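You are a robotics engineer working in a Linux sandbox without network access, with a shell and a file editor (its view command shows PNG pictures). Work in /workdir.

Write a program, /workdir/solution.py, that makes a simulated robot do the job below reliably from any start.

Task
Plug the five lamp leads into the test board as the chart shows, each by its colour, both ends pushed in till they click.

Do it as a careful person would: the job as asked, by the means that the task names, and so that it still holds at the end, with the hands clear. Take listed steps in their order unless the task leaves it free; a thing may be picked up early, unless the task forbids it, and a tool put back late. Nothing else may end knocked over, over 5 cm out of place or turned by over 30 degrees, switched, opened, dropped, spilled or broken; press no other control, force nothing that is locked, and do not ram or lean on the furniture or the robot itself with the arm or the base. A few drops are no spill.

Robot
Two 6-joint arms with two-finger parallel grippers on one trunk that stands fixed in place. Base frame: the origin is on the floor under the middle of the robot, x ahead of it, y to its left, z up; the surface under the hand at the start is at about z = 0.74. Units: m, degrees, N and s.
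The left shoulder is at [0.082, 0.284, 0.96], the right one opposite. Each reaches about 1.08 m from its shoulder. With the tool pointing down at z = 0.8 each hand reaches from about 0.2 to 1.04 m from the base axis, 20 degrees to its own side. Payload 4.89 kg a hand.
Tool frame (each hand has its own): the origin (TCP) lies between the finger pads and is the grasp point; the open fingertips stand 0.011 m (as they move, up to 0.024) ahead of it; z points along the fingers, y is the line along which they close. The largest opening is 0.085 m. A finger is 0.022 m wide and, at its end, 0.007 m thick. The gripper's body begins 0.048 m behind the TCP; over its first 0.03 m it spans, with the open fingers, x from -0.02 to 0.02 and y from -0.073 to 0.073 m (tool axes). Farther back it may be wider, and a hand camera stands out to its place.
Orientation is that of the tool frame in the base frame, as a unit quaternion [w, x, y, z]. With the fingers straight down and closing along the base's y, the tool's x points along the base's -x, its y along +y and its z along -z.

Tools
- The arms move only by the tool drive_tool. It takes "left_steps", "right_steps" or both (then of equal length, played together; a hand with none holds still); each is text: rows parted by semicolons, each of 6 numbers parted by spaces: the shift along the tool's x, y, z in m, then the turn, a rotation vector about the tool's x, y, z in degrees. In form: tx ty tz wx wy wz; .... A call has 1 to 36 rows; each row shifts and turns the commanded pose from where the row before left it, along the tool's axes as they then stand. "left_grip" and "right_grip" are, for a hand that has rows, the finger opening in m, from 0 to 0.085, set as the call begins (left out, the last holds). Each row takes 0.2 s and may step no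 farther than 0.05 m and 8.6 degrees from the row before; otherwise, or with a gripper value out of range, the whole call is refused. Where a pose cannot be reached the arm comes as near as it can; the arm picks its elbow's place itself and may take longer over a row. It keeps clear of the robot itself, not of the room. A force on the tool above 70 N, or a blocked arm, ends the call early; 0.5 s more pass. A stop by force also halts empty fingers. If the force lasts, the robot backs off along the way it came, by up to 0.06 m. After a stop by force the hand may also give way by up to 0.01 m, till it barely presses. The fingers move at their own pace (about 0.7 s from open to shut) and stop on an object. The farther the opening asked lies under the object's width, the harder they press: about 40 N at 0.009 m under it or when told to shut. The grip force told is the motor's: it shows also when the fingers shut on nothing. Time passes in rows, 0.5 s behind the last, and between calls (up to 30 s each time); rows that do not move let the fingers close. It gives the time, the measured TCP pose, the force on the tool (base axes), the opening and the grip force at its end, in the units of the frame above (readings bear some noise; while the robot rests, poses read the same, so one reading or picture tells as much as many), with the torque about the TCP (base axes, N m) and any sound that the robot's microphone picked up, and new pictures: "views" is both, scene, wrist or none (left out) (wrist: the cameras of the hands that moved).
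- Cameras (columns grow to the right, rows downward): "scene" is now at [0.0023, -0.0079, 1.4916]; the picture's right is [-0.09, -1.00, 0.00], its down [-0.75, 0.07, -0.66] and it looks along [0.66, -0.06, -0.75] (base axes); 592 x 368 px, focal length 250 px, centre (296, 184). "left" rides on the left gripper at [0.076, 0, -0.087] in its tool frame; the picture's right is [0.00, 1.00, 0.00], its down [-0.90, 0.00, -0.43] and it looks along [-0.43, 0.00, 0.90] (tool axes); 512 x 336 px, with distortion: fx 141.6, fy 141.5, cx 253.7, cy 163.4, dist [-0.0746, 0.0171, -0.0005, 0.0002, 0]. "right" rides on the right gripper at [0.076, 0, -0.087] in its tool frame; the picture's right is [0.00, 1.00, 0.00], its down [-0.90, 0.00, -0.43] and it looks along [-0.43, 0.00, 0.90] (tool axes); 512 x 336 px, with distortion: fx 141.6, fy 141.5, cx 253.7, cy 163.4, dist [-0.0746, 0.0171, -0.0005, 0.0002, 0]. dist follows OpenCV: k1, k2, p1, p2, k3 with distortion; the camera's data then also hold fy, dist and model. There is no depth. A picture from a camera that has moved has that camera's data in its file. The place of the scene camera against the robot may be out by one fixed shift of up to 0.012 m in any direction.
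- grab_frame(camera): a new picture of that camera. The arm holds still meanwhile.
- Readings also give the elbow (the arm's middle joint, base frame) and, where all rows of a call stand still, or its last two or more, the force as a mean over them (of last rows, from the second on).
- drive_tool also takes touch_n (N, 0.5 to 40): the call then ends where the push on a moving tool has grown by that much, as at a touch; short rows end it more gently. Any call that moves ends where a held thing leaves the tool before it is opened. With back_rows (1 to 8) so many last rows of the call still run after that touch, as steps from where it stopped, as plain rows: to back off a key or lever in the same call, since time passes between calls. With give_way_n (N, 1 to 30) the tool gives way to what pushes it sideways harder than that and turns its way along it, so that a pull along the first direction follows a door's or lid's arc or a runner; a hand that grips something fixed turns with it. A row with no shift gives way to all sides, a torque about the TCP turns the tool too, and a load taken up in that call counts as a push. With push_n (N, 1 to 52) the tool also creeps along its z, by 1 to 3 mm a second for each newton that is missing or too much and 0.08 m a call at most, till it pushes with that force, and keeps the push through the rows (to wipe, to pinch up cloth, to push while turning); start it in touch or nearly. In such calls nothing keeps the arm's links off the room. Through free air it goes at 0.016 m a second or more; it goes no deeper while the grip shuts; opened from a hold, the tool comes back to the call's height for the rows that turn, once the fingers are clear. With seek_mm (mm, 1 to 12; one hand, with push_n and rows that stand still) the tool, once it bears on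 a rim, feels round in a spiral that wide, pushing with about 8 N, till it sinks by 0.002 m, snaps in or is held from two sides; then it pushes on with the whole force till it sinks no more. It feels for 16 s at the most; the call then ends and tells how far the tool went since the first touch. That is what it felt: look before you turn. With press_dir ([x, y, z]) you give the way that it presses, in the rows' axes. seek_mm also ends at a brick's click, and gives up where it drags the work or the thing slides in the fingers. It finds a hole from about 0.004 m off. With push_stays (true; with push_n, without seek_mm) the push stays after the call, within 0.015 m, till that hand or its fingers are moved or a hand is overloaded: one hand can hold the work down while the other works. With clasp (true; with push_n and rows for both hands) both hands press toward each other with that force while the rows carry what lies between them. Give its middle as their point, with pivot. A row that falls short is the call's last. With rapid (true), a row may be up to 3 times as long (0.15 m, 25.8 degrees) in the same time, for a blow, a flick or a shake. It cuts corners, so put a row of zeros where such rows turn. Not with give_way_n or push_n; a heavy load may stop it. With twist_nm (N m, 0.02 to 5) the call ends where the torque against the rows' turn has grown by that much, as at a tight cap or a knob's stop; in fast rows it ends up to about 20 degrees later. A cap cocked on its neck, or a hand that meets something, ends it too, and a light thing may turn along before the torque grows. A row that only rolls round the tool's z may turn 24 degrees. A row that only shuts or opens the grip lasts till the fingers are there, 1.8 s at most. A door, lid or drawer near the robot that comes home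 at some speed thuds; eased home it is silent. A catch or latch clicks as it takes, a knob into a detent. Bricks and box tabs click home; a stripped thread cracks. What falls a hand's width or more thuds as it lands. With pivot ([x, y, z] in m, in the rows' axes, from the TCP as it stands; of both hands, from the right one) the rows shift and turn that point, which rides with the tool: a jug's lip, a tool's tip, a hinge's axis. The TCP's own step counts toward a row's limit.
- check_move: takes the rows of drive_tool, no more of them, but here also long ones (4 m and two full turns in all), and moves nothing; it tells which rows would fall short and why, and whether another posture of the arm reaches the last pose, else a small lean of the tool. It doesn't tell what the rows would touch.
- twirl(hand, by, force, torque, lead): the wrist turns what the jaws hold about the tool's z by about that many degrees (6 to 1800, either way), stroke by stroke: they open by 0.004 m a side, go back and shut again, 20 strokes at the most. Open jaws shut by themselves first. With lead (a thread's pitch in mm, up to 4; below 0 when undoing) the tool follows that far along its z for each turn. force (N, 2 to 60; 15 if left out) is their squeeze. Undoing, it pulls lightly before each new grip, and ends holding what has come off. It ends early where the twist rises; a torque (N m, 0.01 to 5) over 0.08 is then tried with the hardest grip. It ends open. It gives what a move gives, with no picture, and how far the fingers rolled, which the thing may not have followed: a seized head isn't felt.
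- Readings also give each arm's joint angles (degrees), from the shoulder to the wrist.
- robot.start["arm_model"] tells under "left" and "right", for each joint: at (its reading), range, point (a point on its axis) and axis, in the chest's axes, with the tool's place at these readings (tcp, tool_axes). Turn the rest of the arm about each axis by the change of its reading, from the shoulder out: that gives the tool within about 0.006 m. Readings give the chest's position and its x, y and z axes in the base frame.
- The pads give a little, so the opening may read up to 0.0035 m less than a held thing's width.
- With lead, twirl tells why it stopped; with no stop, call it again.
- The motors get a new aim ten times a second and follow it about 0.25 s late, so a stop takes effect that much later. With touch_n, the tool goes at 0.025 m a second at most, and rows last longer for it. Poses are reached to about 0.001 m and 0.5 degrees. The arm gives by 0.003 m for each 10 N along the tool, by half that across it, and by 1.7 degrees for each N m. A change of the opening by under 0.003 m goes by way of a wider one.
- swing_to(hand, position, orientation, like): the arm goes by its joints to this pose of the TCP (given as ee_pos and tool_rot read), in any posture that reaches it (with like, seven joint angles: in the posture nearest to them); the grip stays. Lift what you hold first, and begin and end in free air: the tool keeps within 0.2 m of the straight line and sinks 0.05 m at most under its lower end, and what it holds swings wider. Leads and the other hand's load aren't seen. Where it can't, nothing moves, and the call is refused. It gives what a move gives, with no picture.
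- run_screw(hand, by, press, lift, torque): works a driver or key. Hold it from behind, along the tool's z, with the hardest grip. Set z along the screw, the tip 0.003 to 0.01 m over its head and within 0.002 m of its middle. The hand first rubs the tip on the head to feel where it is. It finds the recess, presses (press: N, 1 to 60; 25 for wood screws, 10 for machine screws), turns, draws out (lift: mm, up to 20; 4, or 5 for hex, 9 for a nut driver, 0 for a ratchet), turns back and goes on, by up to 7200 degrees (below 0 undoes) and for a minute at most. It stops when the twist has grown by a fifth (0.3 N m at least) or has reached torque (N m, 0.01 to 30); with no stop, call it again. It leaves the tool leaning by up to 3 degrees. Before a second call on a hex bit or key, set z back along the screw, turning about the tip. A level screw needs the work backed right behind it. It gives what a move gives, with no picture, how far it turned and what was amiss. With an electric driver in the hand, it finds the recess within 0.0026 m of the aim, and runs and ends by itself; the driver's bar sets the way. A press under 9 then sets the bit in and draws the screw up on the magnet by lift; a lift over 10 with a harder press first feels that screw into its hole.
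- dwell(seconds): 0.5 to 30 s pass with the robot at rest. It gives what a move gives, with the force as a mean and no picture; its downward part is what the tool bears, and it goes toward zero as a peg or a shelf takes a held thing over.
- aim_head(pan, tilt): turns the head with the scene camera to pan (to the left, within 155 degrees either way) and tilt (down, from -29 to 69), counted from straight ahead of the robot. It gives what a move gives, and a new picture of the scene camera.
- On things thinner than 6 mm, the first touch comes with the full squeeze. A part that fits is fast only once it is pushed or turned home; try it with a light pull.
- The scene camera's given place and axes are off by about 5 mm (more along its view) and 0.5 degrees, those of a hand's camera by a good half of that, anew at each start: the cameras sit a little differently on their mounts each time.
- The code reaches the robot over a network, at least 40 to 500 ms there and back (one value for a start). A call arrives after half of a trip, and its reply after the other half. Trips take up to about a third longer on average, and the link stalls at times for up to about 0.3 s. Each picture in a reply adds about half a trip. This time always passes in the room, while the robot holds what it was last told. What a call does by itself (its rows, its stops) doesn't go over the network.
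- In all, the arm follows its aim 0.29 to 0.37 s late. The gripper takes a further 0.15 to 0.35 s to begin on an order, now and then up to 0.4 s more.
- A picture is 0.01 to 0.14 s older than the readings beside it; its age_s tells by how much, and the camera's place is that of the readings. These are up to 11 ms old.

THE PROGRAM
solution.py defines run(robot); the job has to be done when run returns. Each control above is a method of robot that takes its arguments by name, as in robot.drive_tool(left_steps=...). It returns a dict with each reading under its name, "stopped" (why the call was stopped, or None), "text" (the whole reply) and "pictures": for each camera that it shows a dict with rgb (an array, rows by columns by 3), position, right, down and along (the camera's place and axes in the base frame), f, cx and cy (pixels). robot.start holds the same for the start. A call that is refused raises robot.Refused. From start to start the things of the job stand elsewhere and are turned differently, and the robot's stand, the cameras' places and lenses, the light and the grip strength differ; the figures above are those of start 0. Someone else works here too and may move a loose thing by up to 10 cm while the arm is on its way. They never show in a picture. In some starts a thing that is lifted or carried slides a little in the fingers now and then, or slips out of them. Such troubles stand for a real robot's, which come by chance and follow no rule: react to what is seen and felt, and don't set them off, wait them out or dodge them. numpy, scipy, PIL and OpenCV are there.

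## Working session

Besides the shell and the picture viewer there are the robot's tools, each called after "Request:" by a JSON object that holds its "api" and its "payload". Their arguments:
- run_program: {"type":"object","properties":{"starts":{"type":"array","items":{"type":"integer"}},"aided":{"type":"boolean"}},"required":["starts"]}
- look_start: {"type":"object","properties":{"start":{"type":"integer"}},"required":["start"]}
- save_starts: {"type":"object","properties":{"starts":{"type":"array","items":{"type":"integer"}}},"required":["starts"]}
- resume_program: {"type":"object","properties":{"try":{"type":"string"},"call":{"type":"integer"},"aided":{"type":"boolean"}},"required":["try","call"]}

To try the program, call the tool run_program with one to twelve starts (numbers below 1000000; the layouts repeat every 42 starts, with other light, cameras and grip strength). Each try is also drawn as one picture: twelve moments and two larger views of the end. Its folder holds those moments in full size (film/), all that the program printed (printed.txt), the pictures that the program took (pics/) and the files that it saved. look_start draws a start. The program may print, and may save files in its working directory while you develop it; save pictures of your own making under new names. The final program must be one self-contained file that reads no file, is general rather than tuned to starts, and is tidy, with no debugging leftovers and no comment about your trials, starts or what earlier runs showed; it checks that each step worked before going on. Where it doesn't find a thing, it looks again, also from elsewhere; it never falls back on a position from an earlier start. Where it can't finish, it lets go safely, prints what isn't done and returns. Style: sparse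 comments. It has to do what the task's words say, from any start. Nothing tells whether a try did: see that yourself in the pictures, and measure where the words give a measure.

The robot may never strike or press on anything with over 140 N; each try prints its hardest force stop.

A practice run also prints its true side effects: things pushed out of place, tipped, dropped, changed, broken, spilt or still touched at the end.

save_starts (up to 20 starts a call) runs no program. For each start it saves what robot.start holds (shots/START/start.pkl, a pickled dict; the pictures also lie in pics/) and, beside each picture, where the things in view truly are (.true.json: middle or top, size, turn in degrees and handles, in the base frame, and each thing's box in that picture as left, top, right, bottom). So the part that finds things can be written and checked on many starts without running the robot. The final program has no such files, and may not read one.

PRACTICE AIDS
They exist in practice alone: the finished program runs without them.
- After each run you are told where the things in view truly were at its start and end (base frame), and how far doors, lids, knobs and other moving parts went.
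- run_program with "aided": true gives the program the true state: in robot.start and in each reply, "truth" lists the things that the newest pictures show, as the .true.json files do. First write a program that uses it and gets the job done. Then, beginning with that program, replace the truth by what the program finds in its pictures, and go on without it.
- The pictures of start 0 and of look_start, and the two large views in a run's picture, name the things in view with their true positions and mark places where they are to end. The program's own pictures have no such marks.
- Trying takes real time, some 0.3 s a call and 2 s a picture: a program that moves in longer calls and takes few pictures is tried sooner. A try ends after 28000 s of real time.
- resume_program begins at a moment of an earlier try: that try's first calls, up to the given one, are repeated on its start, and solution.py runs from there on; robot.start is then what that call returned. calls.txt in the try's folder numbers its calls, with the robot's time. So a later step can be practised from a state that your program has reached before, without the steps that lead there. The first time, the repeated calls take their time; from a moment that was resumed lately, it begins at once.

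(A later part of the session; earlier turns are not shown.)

```bash
cd /workdir/dev; cat parts/p5_plan.py
```

```text
# ---------------------------------------------------------------- choosing grasps and ways

CABLE = 0.25
TRAIL = 0.215
FRONT_LANE = -0.115
SLANTS = (30, 35, 40, 45, 50, 55)
STEEP_SLANTS = (45, 60, 75, 90, 105)


def partner(key):
    return key[0], "flat" if key[1] == "holder" else "holder"


def cable_curve(a, b, floor):
    """Points along the cable between two plugs, were it to lie undisturbed."""
    t = np.linspace(0, 1, 26)[:, None]
    ends = [pose @ [0, 0, -BOOT] for pose in (a, b)]
    for pull in np.arange(0.02, 0.2, 0.005):
        c, d = (end - pull * pose.R[:, 2] for end, pose in zip(ends, (a, b)))
        points = (1 - t) ** 3 * ends[0] + 3 * t * (1 - t) * ((1 - t) * c + t * d) + t ** 3 * ends[1]
        if norm(np.diff(points, axis=0)).sum() > CABLE:
            break
    points[:, 2] = np.maximum(points[:, 2], floor + 0.002)
    return points


def lying(p, way, floor, dip=0.0):
    """A plug just over the table at p, with its nose toward the given azimuth and dipped."""
    z = floor + 0.0125 + 0.016 * np.sin(np.radians(dip))
    return Pose([*p[:2], z], turn(UP, way) @ turn(Y, dip) @ frame(X, UP))


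class Grasp:
    """A hold on a plug's sides, with the hand slanted back over the cable; poses are the tool's in the plug's frame."""

    def __init__(self, kind, roll, slant, camera, slop, high, play):
        across = roll // 90 % 2 if kind == "flat" else 0
        self.roll, self.slant, self.camera = roll, slant, camera
        self.width = 2 * PLUG_HALF[kind][1 - across]
        self.opening = self.width + 2 * play
        s, c = np.sin(np.radians(slant)), np.cos(np.radians(slant))
        tip = np.array([FINGER_HALF * abs(c) - PLUG_HALF[kind][across] + 0.0012 + high, 0, 0.0095 - FINGER_HALF * s])
        z = np.array([-s, 0, c])
        tool = Pose(tip - finger_reach(self.width) * z, frame(z, camera * np.array([c, 0, s])))
        self.held = Pose(np.zeros(3), turn(UP, roll)) @ tool
        self.taken = Pose(np.zeros(3), turn(UP, slop)) @ self.held
        self.cost = 0.3 * abs(slop) + 2000 * high + 1000 * (0.008 - play) + 4 * across + 7 * (camera < 0)

    def upright(self, p, z, way):
        """The hand pointing down over p, with the plug's nose toward the given azimuth."""
        return Pose([*p[:2], z], frame(-UP, self.camera * heading(way)))


def grasps(kind, slants):
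    rolls, slops = ((0, 90, 180, 270), (0, -12, 12, -25, 25)) if kind == "flat" else ((0, 15, -15, *range(30, 331, 30)), (0,))
    fits = ((0.0, 0.008), (0.003, 0.008), (0.0, 0.004), (0.003, 0.004))
    return [Grasp(kind, *choice, *fit) for choice in itertools.product(rolls, slants, (1, -1), slops) for fit in fits]


GRASPS = {(kind, slants): grasps(kind, slants) for kind in PLUG_HALF for slants in (SLANTS, STEEP_SLANTS)}


def brushing(arm, p, R, gap, wires):
    """For each pose, about how many centimetres of cable the hand would push aside."""
    if not len(wires):
        return np.zeros(len(p))
    return np.clip((0.015 - arm.wire_distance(p, R, gap, wires)) / 0.02, 0, 1.5).sum(1)


def picks(arm, key, slants, strays):
    """The grasps by which the arm can take the plug where it is: (cost, grasp, joint angles)."""
    room, out = arm.room, []
    plug, own = room.plugs[key], room.wires.get(key[0], np.zeros((0, 3)))
    wires = np.r_[room.wire_points([key[0]]), own[norm(own - plug.p) > 0.05]]
    wires = wires[wires[:, 2] > room.table + 0.012]
    usable = [g for g in GRASPS[key[1], slants] if plug.R[2] @ g.taken.R[:, 2] < -0.45]
    for opening in {g.opening for g in usable}:
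        group = [g for g in usable if g.opening == opening]
        p, R = stack([plug @ g.taken for g in group])
        joints, space, clear = arm.check(p, R, opening, [key])
        ok = np.flatnonzero((space > 3) & (clear > -0.0003))
        if not len(ok):
            continue
        p, R = p[ok], R[ok]
        _, space_above, clear_above = arm.check(p + 0.045 * UP, R, opening, [key])
        jaws = box_distance((strays - p[:, None]) @ R - [0, 0, 0.005], (FINGER_HALF, opening / 2 + 0.008, 0.019))
        cost = 1.5 * brushing(arm, p, R, opening, wires) + 3 * np.sqrt((jaws < 0.0015).sum(1)) + 30 / space[ok] + 15 * np.abs(R[:, 2, 1])
        out += [(c + group[i].cost, group[i], joints[i]) for c, i, free in zip(cost, ok, (space_above > 3) & (clear_above > 0)) if free]
    return sorted(out, key=lambda pick: pick[0])


def within_reach(arm, start, stops, end, pulls):
    """The stops leant outward and drawn in as far as the arm's reach needs, without needless rolls of the wrist."""
    kinematics, (p, R) = arm.kinematics, stack(stops)
    pull, tilt = grid(pulls, (0, 15, 30, 45)).T
    out = unit(level(p - kinematics.base))[:, None]
    p, R = p[:, None] - pull[:, None] * out, exp_rot((np.cross(out, UP) * np.radians(tilt)[:, None]).reshape(-1, 3)).reshape(len(p), -1, 3, 3) @ R[:, None]
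    ends, roll = kinematics.solve(*stack([start, end]))[0][:, 5], kinematics.solve(p, R)[0][..., 5]
    allowed = np.clip(ends.mean() + wrap(roll - ends.mean()), max(ends.min() - 100, -165), min(ends.max() + 100, 165))
    R = R @ turn(UP, (kinematics.side * (roll - allowed)).ravel()).reshape(R.shape)
    best = (np.minimum(kinematics.solve(p, R)[1], 8) - 0.02 * tilt - 15 * pull).argmax(1)
    return [Pose(p[i, k], R[i, k]) for i, k in enumerate(best)]


def carry_stops(arm, key, grasp, start, end, trail):
    """Poses that take the held plug from start to over end.

    With the other end plugged in, they keep within the cable's length of it. Otherwise they lift the whole lead,
    set the other end down toward the azimuth trail and draw the cable out from there.
    """
    room, other = arm.room, arm.room.plugs[partner(key)].p
    wires, low = room.wire_points([key[0]]), room.table
    way = azimuth(start.p - other)

    def crest(*points):
        line = np.concatenate([np.linspace(a, b, 20) for a, b in zip(points, points[1:])])
        near = norm(level(wires[:, None] - line)).min(1) < 0.05
        over_board = box_distance(room.board.local(line)[:, :2], BOARD_HALF).min() < 0.04
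        return wires[near, 2].max(initial=low + over_board * BOARD_HEIGHT)

    if partner(key) in room.seated:
        swing = wrap(azimuth(end.p - other) - way)
        beyond = wrap(azimuth(grasp.camera * end.R[:, 0]) - way - swing)
        arc = [(other + r * heading(way + s * swing), way + s * (swing + beyond)) for s, r in ((0, 0.12), (0.5, 0.09), (1, 0.105))]
        z = np.clip(crest(*(p for p, _ in arc), end.p, other) + 0.085, low + 0.17, low + 0.24)
        stops, pulls = [grasp.upright(p, z, nose) for p, nose in arc], (0.0, 0.03)
    else:
        dip = np.cos(np.radians(grasp.slant))
        aside, drop = 0.05 + 0.03 * dip, 0.295 - 0.04 * dip
        standing = (end @ grasp.held.inv()).R[2, 2] < -0.95
        landing = end.p + (TRAIL + 0.035 if standing else 0.31) * heading(trail)
        lane = [room.board @ [FRONT_LANE, np.clip(room.board.local(p)[1], -0.21, 0.21), 0] for p in (other, landing)]
        lane = lane if crest(other, *lane, landing) < crest(other, landing) - 0.03 else []
        z, over = crest(other, *lane, landing) + drop + 0.02, landing - aside * heading(trail)
        stops = [grasp.upright(other + 0.12 * heading(way), low + drop, way), grasp.upright(other + aside * heading(way), z, way),
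                 *(grasp.upright(p, z, trail + 180) for p in lane), grasp.upright(over, z, trail + 180), grasp.upright(over, low + drop - 0.04, trail + 180),
                 grasp.upright(end.p + 0.03 * heading(trail), max(end.p[2], crest(end.p, over) - 0.03) + 0.06, trail + 180)]
        pulls = (0.0, 0.04, 0.08, 0.12, 0.16)
    return [start.moved(0.045 * UP), *within_reach(arm, start, stops, end, pulls), end.moved(0.04 * UP)]


def trails(room, key, socket):
    """Ways for the loose end to trail from a socket onto open table: (cost, azimuth)."""
    ways = np.arange(-180.0, 180.0, 10.0)
    spread = socket + TRAIL * heading(ways[:, None] + [-20, -10, 0, 10, 20])
    local = room.board.local(spread)[..., :2]
    cramped = np.clip(1 - box_distance(local, BOARD_HALF) / 0.06, 0, 2) + np.clip((local[..., 0] - 0.04) / 0.05, 0, 3)
    cost = (25 * room.ground.clutter(spread) + 15 * cramped) @ np.array([0.1, 0.25, 0.3, 0.25, 0.1])
    wires = room.wire_points([key[0]])
    wires = wires[wires[:, 2] > room.board.p[2]]
    if len(wires):
        lines = socket + np.linspace(0.02, 0.2, 10)[:, None] * heading(ways)[:, None]
        cost += 20 * np.clip(1 - norm(level(lines[:, :, None] - wires)).min((1, 2)) / 0.035, 0, 1)
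    return list(zip(cost, ways))


def seatings(arm, key, grasp, socket, before=None):
    """The ways in which the arm, coming from the joint angles before, can seat the plug held so: (cost, the plug's pose)."""
    room = arm.room
    seats = [Pose(socket, room.board.R @ turn(UP, yaw) @ DOWN) for yaw in range(0, 360, 15 if key[1] == "holder" else 180)]
    p, R = stack([seat @ grasp.held for seat in seats])
    joints, space, clear = arm.check(p, R, grasp.width + 0.012, [key])
    _, space_back, clear_back = arm.check(p - 0.05 * R[..., 2], R, grasp.width + 0.012, [key])
    space = np.minimum(space, space_back)
    cost = 2 * brushing(arm, p, R, grasp.width, room.wire_points([key[0]])) + 30 / np.maximum(space, 1) + 0.4 * abs(grasp.slant - 35)
    before = joints if before is None else before[None]
    if partner(key) in room.seated:
        other, lean = room.plugs[partner(key)].p, azimuth(-R[..., 2])
        span = azimuth(socket - other)
        swing, beyond = wrap(span - azimuth(room.plugs[key].p - other)), wrap(lean - span)
        wound = 360 * np.round((SIDE[arm.name] * (joints - before)[:, 5] - swing - beyond) / 360)
        cost += 0.03 * np.abs(beyond - swing + wound) + 0.4 * np.maximum(np.abs(beyond) - 105, 0) + 0.03 * np.abs(wound)
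    cost += 0.02 * np.abs(joints - before).max(1)
    return [(cost[i], seats[i]) for i in np.flatnonzero((space > 3) & (clear > 0) & (clear_back > 0))]


def resting_places(room, key):
    """Places on open table from which the plug will be easy to take: (cost, p, the nose's azimuth)."""
    plug = room.plugs[key]
    if partner(key) in room.seated:
        other = room.plugs[partner(key)].p
        swings = [(cost, way, abs(wrap(way - azimuth(plug.p - other)))) for cost, way in trails(room, key, other)]
        return [(cost + 0.03 * swing + 5 * (swing < 15), other + TRAIL * heading(way), way) for cost, way, swing in swings]
    out = []
    for u, v, yaw in grid((-0.14, -0.1, -0.06), np.arange(-0.48, 0.49, 0.04), (-20, 0, 20)):
        line = room.board @ ([u, v, 0] + np.linspace(0, 0.3, 7)[:, None] * heading(yaw))
        beside = box_distance(room.board.local(line)[:, :2], BOARD_HALF).min()
        if beside > 0.07:
            way = azimuth(line[-1] - line[0])
            p, way = (line[0], way + 180) if key[1] == "flat" else (line[-1], way)
            out.append((25 * room.ground.clutter(line) @ [0.35, 0.15, 0.1, 0.1, 0.1, 0.1, 0.1] + 8 * norm(level(p - plug.p)) + 0.1 / beside, p, way))
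    return out


class Plan:
    def __init__(self, arm, key, grasp, end, trail, legs, seat=None):
        self.arm, self.key, self.grasp, self.end, self.trail, self.legs, self.seat = arm, key, grasp, end, trail, legs, seat


def first_workable(key, options, start=None):
    """The cheapest of the options (cost, arm, grasp, end, trail, seat) for which there is a way."""
    blocked = 0
    for _, arm, grasp, end, trail, seat in sorted(options, key=lambda option: option[0])[:600]:
        stops = carry_stops(arm, key, grasp, start or arm.room.plugs[key] @ grasp.taken, end, trail)
        if arm.kinematics.solve(*stack(stops))[1].min() > 2:
            legs = [arm.kinematics.sweep(a, b, straight=True) for a, b in zip(stops, stops[1:])]
            if arm.passable(stops[0], sum(legs, []), grasp.width, 0.008, [key, partner(key)]):
                return Plan(arm, key, grasp, end, trail, legs, seat)
            blocked += 1
        if blocked > 80:
            break
    return None


def plan_seating(arms, key, socket, strays, toll):
    room, options = arms[0].room, []
    ways = [(0.0, None)] if partner(key) in room.seated else sorted(trails(room, key, socket))[:11]
    for arm in arms:
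        known = set()
        for cost, grasp, joints in picks(arm, key, SLANTS, strays):
            like = grasp.roll, grasp.slant, grasp.camera
            if like not in known and len(known) < 24:
                known.add(like)
                options += [(cost + more + extra + toll(arm, grasp), arm, grasp, seat @ grasp.held, way, seat)
                            for more, seat in sorted(seatings(arm, key, grasp, socket, joints), key=lambda s: s[0])[:4] for extra, way in ways]
    return first_workable(key, options)


def layings(arm, key, grasp, cost):
    """Options for laying the plug held so down on open table."""
    room, options = arm.room, []
    held = Pose(np.zeros(3), turn(UP, -grasp.roll)) @ grasp.held
    places = [(more + 0.05 * dip, lying(p, way, room.table, dip) @ held, way + 180)
              for more, p, way in sorted(resting_places(room, key), key=lambda place: place[0])[:8] for dip in (0, 25, 50) if dip <= max(90 - grasp.slant, 0)]
    _, space, clear = arm.check(*stack([end for _, end, _ in places]), grasp.opening, [key, partner(key)])
    return [(cost + more, arm, grasp, end, trail, None) for (more, end, trail), s, c in zip(places, space, clear) if s > 3 and c > 0]


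def plan_moving(arms, key, strays, toll):
    options = []
    for arm in arms:
        ranked = sorted(((cost + 0.1 * abs(grasp.slant - 75) + toll(arm, grasp), grasp) for cost, grasp, _ in picks(arm, key, STEEP_SLANTS, strays)),
                        key=lambda pick: pick[0])
        for cost, grasp in list({(g.slant, g.camera): (c, g) for c, g in ranked[::-1]}.values()):
            options += sorted(layings(arm, key, grasp, cost), key=lambda option: option[0])[:5]
    return first_workable(key, options)


def plan_pressing(arms, key, socket, toll):
    """A hold on a plug that already stands in its socket."""
    options = []
    for arm, slant, camera in itertools.product(arms, (35, 45), (1, -1)):
        grasp = Grasp(key[1], 0, slant, camera, 0, 0.0, 0.006)
        options += [(cost + grasp.cost + toll(arm, grasp), Plan(arm, key, grasp, seat @ grasp.held, None, [], seat))
                    for cost, seat in seatings(arm, key, grasp, socket)]
    return min(options, key=lambda option: option[0], default=(0, None))[1]
```

```bash
cd /workdir/dev; cat parts/p6_job.py
```

```text
# ---------------------------------------------------------------- the job

KEYS = list(itertools.product(COLOURS, ("flat", "holder")))
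SURVEY_SPOTS = [(-0.09, 0.3), (0.16, 0.3), (0.16, -0.3), (-0.09, -0.3)]
SEARCH_SPOTS = SURVEY_SPOTS + [(0.0, 0.1), (0.0, -0.1), (-0.17, 0.08), (-0.17, -0.08), (0.125, 0.08), (0.125, -0.08),
                               (-0.1, 0.48), (0.15, 0.46), (-0.1, -0.5), (0.15, -0.5)]
LIKELY, SURE = 0.3, 0.42


def name(key):
    return f"{key[0]} {key[1]} plug"


class Job:
    def __init__(self, robot):
        self.robot, self.room, self.readings = robot, Room(), dict(robot.start)
        self.arms = [Arm(robot, hand, self.room, self.readings) for hand in HANDS]
        self.arms[0].other, self.arms[1].other = self.arms[::-1]
        self.scene_shift = np.zeros(3)
        self.columns = {}
        self.holding = None
        self.standing = set()
        self.rise_allowed = {key: 0.0003 if key[1] == "flat" else 0.0012 for key in KEYS}
        self.failures = collections.Counter()

    # -------- seeing

    def scene(self):
        for arm in self.arms:
            arm.park(0.085)
        picture = self.robot.grab_frame(camera="scene")["pictures"]["scene"]
        return View(picture, camera_pose(picture).moved(self.scene_shift))

    def look_at(self, target, distance, wanted, apart=()):
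        """A picture by the arm that is at work or, failing that, by the other."""
        side = self.room.board.local(target)[1]
        for arm in sorted(self.arms, key=lambda arm: -SIDE[arm.name] * side - 0.12 * (not arm.parked)):
            if len(arm.viewpoints(target, distance + 0.04)[0]):
                arm.other.park()
                view = arm.look_at(target, distance, wanted, apart)
                if view:
                    return view
        return None

    def find_board(self):
        room = self.room
        for pan, tilt in ((None, None), (0, 45), (20, 50), (-20, 50), (0, 60)):
            if pan is not None:
                self.robot.aim_head(pan=pan, tilt=tilt)
            view = self.scene()
            rough, match = find_board(view)
            if match > 0.35:
                break
        else:
            raise Setback("the test board was not found")
        room.board = rough
        self.find_chart(view)
        views = {hand: [] for hand in HANDS}
        for distance in (0.18, 0.22):
            for arm in self.arms:
                for yaw, slope in ((0, 0.0), (60, 0.6), (180, 0.6), (300, 0.6)):
                    p, R, sight, joints = arm.viewpoints(room.board.p, distance)
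                    unlike = np.min([norm(R[..., 1] - view.tool.R[:, 1]) for view in views[arm.name]] + [np.full(len(p), 0.9)], 0)
                    if len(p):
                        i = np.argmax(sight @ unit(slope * heading(yaw) - UP) + 0.15 * unlike - 0.0005 * np.abs(joints - arm.joints).max(1))
                        arm.travel(Pose(p[i], R[i]), 0.085)
                        views[arm.name].append(arm.look())
                arm.park()
            board, mounts, miss = calibrate(views, {arm.name: arm.mount for arm in self.arms}, rough)
            if miss < 0.3:
                break
        else:
            raise Setback("the board's sockets could not be measured")
        room.board, room.table, self.scene_shift = board, board.p[2] - BOARD_HEIGHT, board.p - rough.p
        for arm in self.arms:
            arm.mount = mounts[arm.name]

    def find_chart(self, view):
        """Finds the chart near where it last stood, or else anywhere behind the board."""
        room = self.room
        if room.chart is not None:
            place, match = find_chart([view], np.r_[room.chart.p[:2], azimuth(room.chart.R[:, 0])][None])
        if room.chart is None or match < 0.5:
            places = grid(np.arange(0.1, 0.33, 0.014), np.arange(-0.25, 0.251, 0.011), np.arange(-25, 26, 5))
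            place, match = find_chart([view], places + np.r_[room.board.p[:2], azimuth(room.board.R[:, 0])])
        if match > 0.4:
            room.chart = chart_pose(place)
        elif room.chart is None:
            raise Setback("the chart was not found")

    def survey(self):
        view = self.scene()
        self.find_chart(view)
        self.room.ground = Ground(view, self.room.board)
        return view

    def read_chart(self):
        chart = self.room.chart
        for distance, aside in ((0.27, 0.0), (0.32, 0.4), (0.32, -0.4)):
            view = self.look_at(chart @ [0.15, 0, 0.005], distance, aside * chart.R[:, 1] - chart.R[:, 2])
            if view:
                place, match = find_chart([view], np.r_[chart.p[:2], azimuth(chart.R[:, 0])] + grid(*[np.arange(-3, 4) * s for s in (0.006, 0.006, 1.5)]))
                self.columns = match > 0.4 and read_chart(view, chart_pose(place))
                if self.columns:
                    return
        self.columns = read_chart(self.survey(), self.room.chart)
        if not self.columns:
            raise Setback("the chart could not be read")

    def socket(self, key):
        """Where the middle of the plug is when it is pushed home."""
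        return self.room.board @ [ROW[key[1]], COLUMNS[self.columns[key]], PLUG_HALF[key[1]][2]]

    def place(self, key, pose):
        room = self.room
        room.plugs[key] = pose
        if partner(key) in room.plugs:
            room.wires[key[0]] = cable_curve(pose, room.plugs[partner(key)], room.table)

    def spot(self, clues, key, centre, reach, lifts=(0.0,)):
        """The likeliest pose of the plug within reach of the centre, and each view's score."""
        seeds = plug_seeds(clues[0], key, self.room, centre, reach, lifts)
        if partner(key) in self.room.seated:
            seeds = seeds[norm(seeds[:, :3] - self.socket(partner(key))) < 0.3]
        return fit_plug(clues, key, self.room, seeds, rounds=10)

    def find_leads(self):
        best = collections.defaultdict(lambda: LIKELY)
        for u, v in SURVEY_SPOTS:
            target = self.room.board @ [u, v, 0.01 - BOARD_HEIGHT]
            view = self.look_at(target, 0.21, -UP)
            clues = view and [Clues(view)]
            for key in KEYS if view else ():
                pose, scores = self.spot(clues, key, target, 0.24)
                if scores[0] > best[key]:
                    best[key] = scores[0]
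                    self.place(key, pose)

    def measure(self, key, guess, reach, lifts=(0.0,)):
        """Looks at the plug from two sides; returns its pose and the clues, or None if it is not there."""
        across = unit(np.cross(UP, guess.R[:, 2] + 0.01 * X))
        across *= np.sign(across @ (self.room.board.p - guess.p))
        first = self.look_at(guess.p, 0.15, 0.3 * across - UP)
        if first is None:
            return None
        clues = [Clues(first)]
        pose, scores = self.spot(clues, key, guess.p, reach, lifts)
        if scores[0] < LIKELY:
            return None
        for side in (-0.55, 0.5, 0.0):
            view = self.look_at(pose.p, 0.14, side * across - 0.6 * (side == 0) * level(pose.R[:, 2]) - UP, [c.view for c in clues[-2:]])
            if view is None:
                break
            clues.append(Clues(view))
            near = [c for c in clues if norm(pose.p - c.view.pose.p) < 0.22] or clues
            ray, row = unit(pose.p - clues[0].view.pose.p), plug_row(pose)
            seeds = [row + np.r_[s * ray, yaw, dip, 0] for s, yaw, dip in grid(np.arange(-0.06, 0.031, 0.003), (0, 180), (0, -25, 25))]
            seeds = np.r_[seeds, plug_seeds(clues[-1], key, self.room, pose.p, 0.03)]
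            pose, scores = fit_plug(near, key, self.room, seeds)
            if len(near) > 1 and np.sort(scores)[-2] > LIKELY and np.sort(scores)[-2:].mean() > SURE:
                return pose, near
        return None

    def locate(self, key):
        """Finds the plug, looking farther afield if need be; returns the other cables that lie round it."""
        room = self.room
        guesses = [room.plugs[key]] if key in room.plugs else []
        found = guesses and self.measure(key, guesses[0], 0.2)
        if not found:
            near = room.plugs.get(key) or room.plugs.get(partner(key)) or room.board
            spots = [room.board @ [u, v, 0.01 - BOARD_HEIGHT * (abs(u) > BOARD_HALF[0] or abs(v) > BOARD_HALF[1])] for u, v in SEARCH_SPOTS]
            if partner(key) in room.seated:
                spots = [spot for spot in spots if norm(spot - self.socket(partner(key))) < 0.38]
            for spot in sorted(spots, key=lambda spot: norm(spot - near.p)):
                view = self.look_at(spot, 0.2, -UP)
                pose, scores = self.spot([Clues(view)], key, spot, 0.2, (0.0, 0.04)) if view else (None, [0])
                found = scores[0] > LIKELY and self.measure(key, pose, 0.05, (0.0, 0.04))
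                if found:
                    break
            else:
                raise Setback(f"the {name(key)} was not found")
        pose, clues = found
        self.place(key, pose)
        for other in set(KEYS) - room.seated - {key}:
            there, scores = self.spot(clues, other, pose.p, 0.09)
            if scores.mean() > SURE:
                self.place(other, there)
            elif other in room.plugs and norm(room.plugs[other].p - pose.p) < 0.02:
                del room.plugs[other]
        if partner(key) not in room.seated:
            other = room.plugs.get(partner(key))
            if other is None or not 0.2 < norm(other.p - pose.p) < 0.32:
                self.place(partner(key), lying(pose.p - 0.29 * unit(level(pose.R[:, 2])), azimuth(-pose.R[:, 2]), room.table))
        return stray_cables(clues, key, pose, room)

    def fit_in_view(self, arm, key, expected, spread, loose=1.0):
        """The plug's pose near where it is expected, by the hand's own camera, and the match."""
        clues = Clues(arm.look())
        tool = arm.pose.R

        def poses(x):
            return expected.p + x[:, :3] @ tool.T, turn(tool[:, 1], x[:, 3]) @ expected.R

        def score(x):
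            return clues.likeness(key, *poses(x)) - 0.02 * norm(x * (spread > 0) / (spread + 1e-9)) / loose

        seeds = np.r_[np.zeros((1, 4)), np.random.default_rng(0).normal(size=(1500, 4)) * spread]
        x, match = climb(score, seeds, 0.4 * spread, 10, climbers=8, tries=160)
        p, R = poses(x[None])
        return Pose(p[0], R[0]), match

    # -------- handling

    def take(self, plan):
        arm, key, grasp, room = plan.arm, plan.key, plan.grasp, self.room
        plug = room.plugs[key]
        at = plug @ grasp.taken
        arm.other.park()
        arm.travel(at.moved(0.045 * UP), grasp.opening)
        seen, match = self.fit_in_view(arm, key, plug, np.array([0.003, 0.003, 0.003, 4.0]))
        sight = unit(plug.p - (arm.pose @ arm.mount).p)
        TRACE("hover", key, match, plug.local(seen.p))
        if match < 0.25 or norm(np.cross(seen.p - plug.p, sight)) > 0.003:
            raise Setback(f"the {name(key)} is not where it was")
        arm.approach(at, 0.016 * UP, touch_n=10)
        arm.go([], grip=0.0, rest=5)
        TRACE("gap", arm.gap, grasp.width)
        if not 0.011 < arm.gap < 0.0285:
            raise Setback(f"the grip on the {name(key)} is {arm.gap * 1000:.0f} mm wide")
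        self.holding = plan
        arm.go([at.moved(0.045 * UP)], step=0.012)
        self.check_hold(plan)
        if plan.seat and abs(arm.gap - grasp.width) > 0.003:
            raise Setback(f"the {name(key)} is held askew")

    def check_hold(self, plan):
        if plan.arm.gap < 0.011:
            raise Setback(f"the {name(plan.key)} slipped out of the fingers")

    def carry(self, plan):
        arm, key, room = plan.arm, plan.key, self.room
        tied = partner(key) in room.seated
        for leg in plan.legs:
            try:
                arm.go(leg, step=0.025, spin=7, **({"touch_n": 6} if tied else {}))
            finally:
                room.plugs[key] = arm.pose @ plan.grasp.held.inv()
            self.check_hold(plan)
        if not tied:
            room.plugs[partner(key)] = lying(plan.end.p + (TRAIL if plan.seat else 0.29) * heading(plan.trail), plan.trail, room.table)

    def let_go(self, arm, opening):
        """Opens the fingers and feels the hand's way out from among the cables."""
        room = self.room
        arm.go([], grip=opening, rest=4)
        self.holding = None
        inside = [key for key, pose in room.plugs.items() if norm(pose.p - arm.aim.p) < 0.03]
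        cables = room.seated and box_distance(room.board.local(arm.aim.p)[:2], BOARD_HALF) < 0.03
        height = room.table + (0.17 if cables else 0.07)
        back, side = -arm.aim.R[:, 2], arm.aim.R[:, 1]
        outward = unit(level(back))
        for aside in (0.04 * back, 0.02 * UP, -0.03 * outward + 0.01 * UP, 0.04 * outward, 0.03 * side, -0.03 * side):
            start = arm.aim
            out = start.moved(aside)
            way = [out, out.moved(max(height - out.p[2], 0) * UP)]
            if arm.kinematics.solve(*stack(way[1:]))[1][0] < 2:
                way[1] = within_reach(arm, start, way[1:], start, (0.0, 0.03, 0.06))[0]
            if arm.passable(start, way, opening, 0.0, inside):
                stopped = arm.drive(way, step=0.015, **({"touch_n": 4} if cables else {}))["stopped"]
                if not stopped:
                    return
                TRACE("snag", aside, arm.read("force"), stopped)
                arm.drive([arm.aim.toward(start, min(1.0, 0.02 / max(arm.aim.gap(start)[0], 0.001)))], step=0.01)
        arm.drive([arm.aim.moved(max(height - arm.aim.p[2], 0.02) * UP)], step=0.01)

    def push(self, plan, seek):
        """Pushes the held plug down into its socket, harder if need be; tells whether it clicked."""
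        arm = plan.arm
        down = [float(v) for v in arm.aim.R.T @ -UP]
        for rows, options in ((2, dict(push_n=20, seek_mm=seek)), (8, dict(push_n=35))):
            reply = arm.call("; ".join(["0 0 0 0 0 0"] * rows), press_dir=down, **options)
            TRACE("push", reply.get("heard"), arm.pose.p - plan.end.p, arm.read("force"), reply["stopped"])
            if "snap" in (reply.get("heard") or ""):
                return True
            if (arm.pose.p - plan.end.p)[2] > 0.0065:
                break
        return False

    def regrip(self, plan):
        """Takes a fresh hold on the plug as it stands in its socket."""
        arm, grasp = plan.arm, plan.grasp
        plan.end = plan.seat @ grasp.held
        arm.go([], grip=grasp.width + 0.008, rest=3)
        arm.drive([plan.end.moved(0.004 * UP)], step=0.002, spin=3, rest=2, touch_n=10)
        arm.go([], grip=0.0, rest=5)
        self.check_hold(plan)

    def home_pose(self, plan, held):
        """Where the hand seats the plug as it now sits in the fingers, with the plug as upright as the arm allows."""
        nose, full = np.array([0, 0, 0.019]), plan.seat @ held
        for share in (1.0, 0.75, 0.5, 0.25):
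            R = (plan.seat @ plan.grasp.held).toward(full, share).R
            end = Pose(plan.seat @ nose - R @ held.local(nose), R)
            _, space, clear = plan.arm.check(*stack([end.moved(0.005 * UP)]), plan.grasp.width, [plan.key])
            if space[0] > 1 and clear[0] > 0 and end.gap(full)[1] < 9:
                return end
        raise Setback(f"the {name(plan.key)} has slid too far in the fingers")

    def finish(self, plan):
        self.room.seated.add(plan.key)
        self.place(plan.key, plan.seat)
        self.let_go(plan.arm, plan.grasp.width + 0.012)

    def push_home(self, plan):
        arm, key, grasp = plan.arm, plan.key, plan.grasp
        for seek in (5, 9):
            expected = arm.pose @ grasp.held.inv()
            seen, match = self.fit_in_view(arm, key, expected, np.array([0.0025, 0, 0.0025, 7.0]), 0.7 if grasp.camera > 0 else 0.4)
            TRACE("in hand", key, match, expected.local(seen.p), expected.gap(seen)[1])
            plan.end = self.home_pose(plan, seen.inv() @ arm.pose if match > 0.25 else grasp.held)
            arm.approach(plan.end.moved((NOSE[key[1]] + 0.004) * UP), 0.01 * UP, touch_n=10)
            self.check_hold(plan)
            clicked = self.push(plan, seek)
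            if not clicked and (arm.pose.p - plan.end.p)[2] < 0.0065:
                self.regrip(plan)
                clicked = self.push(plan, 3)
            if clicked:
                return self.finish(plan)
            self.check_hold(plan)
            arm.go([arm.aim.moved(0.02 * UP), (plan.seat @ grasp.held).moved(0.04 * UP)], step=0.008, rest=2)
        raise Setback(f"the {name(key)} did not click in")

    def press_again(self, key, toll):
        """Pushes home a plug that stands too high in its socket."""
        self.standing.discard(key)
        plan = plan_pressing(self.arms, key, self.socket(key), toll)
        if plan is None:
            raise Setback(f"no way to reach the {name(key)} in its socket")
        TRACE("plan", plan)
        arm, at = plan.arm, plan.end.moved(0.003 * UP)
        arm.other.park()
        arm.travel(at.moved(-0.06 * at.R[:, 2]), plan.grasp.opening, floor=self.room.table + 0.2)
        arm.approach(at, -0.015 * at.R[:, 2], touch_n=8)
        arm.go([], grip=0.0, rest=5)
        if abs(arm.gap - plan.grasp.width) > 0.003:
            raise Setback(f"the grip on the {name(key)} is {arm.gap * 1000:.0f} mm wide")
        if not self.push(plan, 1):
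            if arm.pose.p[2] < at.p[2] - 0.0055:
                raise Setback(f"the {name(key)} did not click in")
            self.rise_allowed[key] += 0.0015
        self.finish(plan)

    def lay_down(self, plan):
        plan.arm.drive([plan.end], step=0.008, touch_n=5)
        self.place(plan.key, plan.arm.pose @ plan.grasp.held.inv())
        self.let_go(plan.arm, plan.arm.gap + 0.016)

    def advance(self, colour):
        """Plugs in one more end of the lead or, if none can be taken so, lays the lead out better."""
        self.survey()
        toll = lambda arm, grasp: 3 * arm.parked + 6 * self.failures[colour, arm.name, grasp.slant, grasp.camera]
        for key in self.standing:
            return self.press_again(key, toll)
        for key in [key for key in KEYS if key[0] == colour and key not in self.room.seated]:
            strays = self.locate(key)
            plan = None
            if key[1] == "flat" or partner(key) in self.room.seated:
                plan = plan_seating(self.arms, key, self.socket(key), strays, toll)
            plan = plan or plan_moving(self.arms, key, strays, toll)
            if plan:
                break
        else:
            raise Setback(f"no way to take the {colour} lead")
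        TRACE("plan", plan)
        try:
            self.take(plan)
            self.carry(plan)
            if plan.seat:
                self.push_home(plan)
            else:
                self.lay_down(plan)
                self.failures[colour] += 1
        except Setback:
            self.failures[colour, plan.arm.name, plan.grasp.slant, plan.grasp.camera] += 1
            raise

    def free_hands(self):
        """Lays down what is held and draws the hands back."""
        plan = self.holding
        if plan and plan.arm.gap > 0.011:
            arm = plan.arm
            self.room.plugs[plan.key] = arm.pose @ plan.grasp.held.inv()
            laying = first_workable(plan.key, layings(arm, plan.key, plan.grasp, 0.0), arm.aim.moved(-0.03 * UP))
            try:
                if laying:
                    self.carry(laying)
                    self.lay_down(laying)
            except Setback as setback:
                print(f"While laying the lead down, {setback}.")
            if self.holding:
                arm.drive([arm.aim.moved(UP * (self.room.table + 0.03 - arm.aim.p[2]))], step=0.01, touch_n=5)
        for arm in self.arms:
            if arm.read("grip_force") > 5 or arm.aim.p[2] < self.room.table + 0.06:
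                self.let_go(arm, max(arm.gap, min(arm.gap + 0.012, 0.04), 0.02))
        if self.holding or plan and self.room.plugs[plan.key].p[2] > self.room.table + 0.06:
            fallen = self.room.plugs[plan.key]
            self.place(plan.key, lying(fallen.p, azimuth(fallen.R[:, 2]), self.room.table))
        self.holding = None

    def rise(self, key, clues):
        """How much higher than its seat the plug stands in the views that show it from the side; None if it is not seen there."""
        seat = self.room.plugs[key]
        clues = [c for c in clues if unit(c.view.pose.p - seat.p)[2] < 0.9]

        def scores(x):
            R = exp_rot(level(x))
            return np.array([c.likeness(key, seat.p + 0.02 * (R @ UP - UP) + x * UP, R @ seat.R, False) for c in clues] + [0 * x[:, 0]])

        seeds = grid((-0.05, 0, 0.05), (-0.05, 0, 0.05), np.arange(-0.003, 0.009, 0.0005))
        x, _ = climb(lambda x: norm(np.maximum(scores(x), 0).T) - 5 * norm(level(x)) ** 2, seeds, np.array([0.02, 0.02, 0.0005]), 5, climbers=4, tries=64)
        TRACE("inspect", key, scores(x[None])[:-1, 0], x[2] * 1000)
        return x[2] if scores(x[None]).max() > 0.28 else None

    def inspect(self):
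        """Looks at every plug in its socket; any that is not home counts as undone again."""
        room, clues = self.room, []
        for v, across in ((0.07, -0.5), (0.0, 0.0), (-0.07, 0.5)):
            view = self.look_at(room.board @ [0, v, 0.02], 0.16, room.board.R @ [1, across, -0.85])
            clues += [Clues(view)] if view else []
        for key in sorted(room.seated):
            rise = self.rise(key, clues)
            for way in (-65, 65):
                if rise is None or rise > self.rise_allowed[key]:
                    view = self.look_at(room.plugs[key].p, 0.14, room.board.R @ heading(way) - 0.8 * UP)
                    clues += [Clues(view)] if view else []
                    rise = self.rise(key, clues)
            if rise is None or rise > self.rise_allowed[key]:
                print(f"The {name(key)} is not home.")
                room.seated.discard(key)
                if rise is not None:
                    self.standing.add(key)

    def next_colour(self):
        """Half-plugged leads come first; the others go by their round sockets, from the middle outward, so that no cable arches over a free one."""
        def rank(colour):
            seated = sum((colour, kind) in self.room.seated for kind in PLUG_HALF)
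            return self.failures[colour] // 3, -seated, (3, 4, 2, 1, 0).index(self.columns[colour, "holder"])

        return min({colour for colour, _ in set(KEYS) - self.room.seated}, key=rank, default=None)

    def work(self):
        self.find_board()
        self.survey()
        self.read_chart()
        self.find_leads()
        for _ in range(45):
            colour = self.next_colour()
            try:
                if colour:
                    self.advance(colour)
                else:
                    self.inspect()
                    if len(self.room.seated) == len(KEYS):
                        return
            except Setback as setback:
                print(f"Setback: {setback}.")
                self.failures[colour] += 1
                self.free_hands()


def run(robot):
    job = Job(robot)
    try:
        job.work()
    except Setback as setback:
        print(f"Giving up: {setback}.")
    try:
        job.free_hands()
        for arm in job.arms:
            arm.park()
    except Setback as setback:
        print(f"The hands could not be drawn back: {setback}.")
    missing = [name(key) for key in KEYS if key not in job.room.seated]
    print("Not plugged in: " + ", ".join(missing) + "." if missing else "All five leads are plugged in.")
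```

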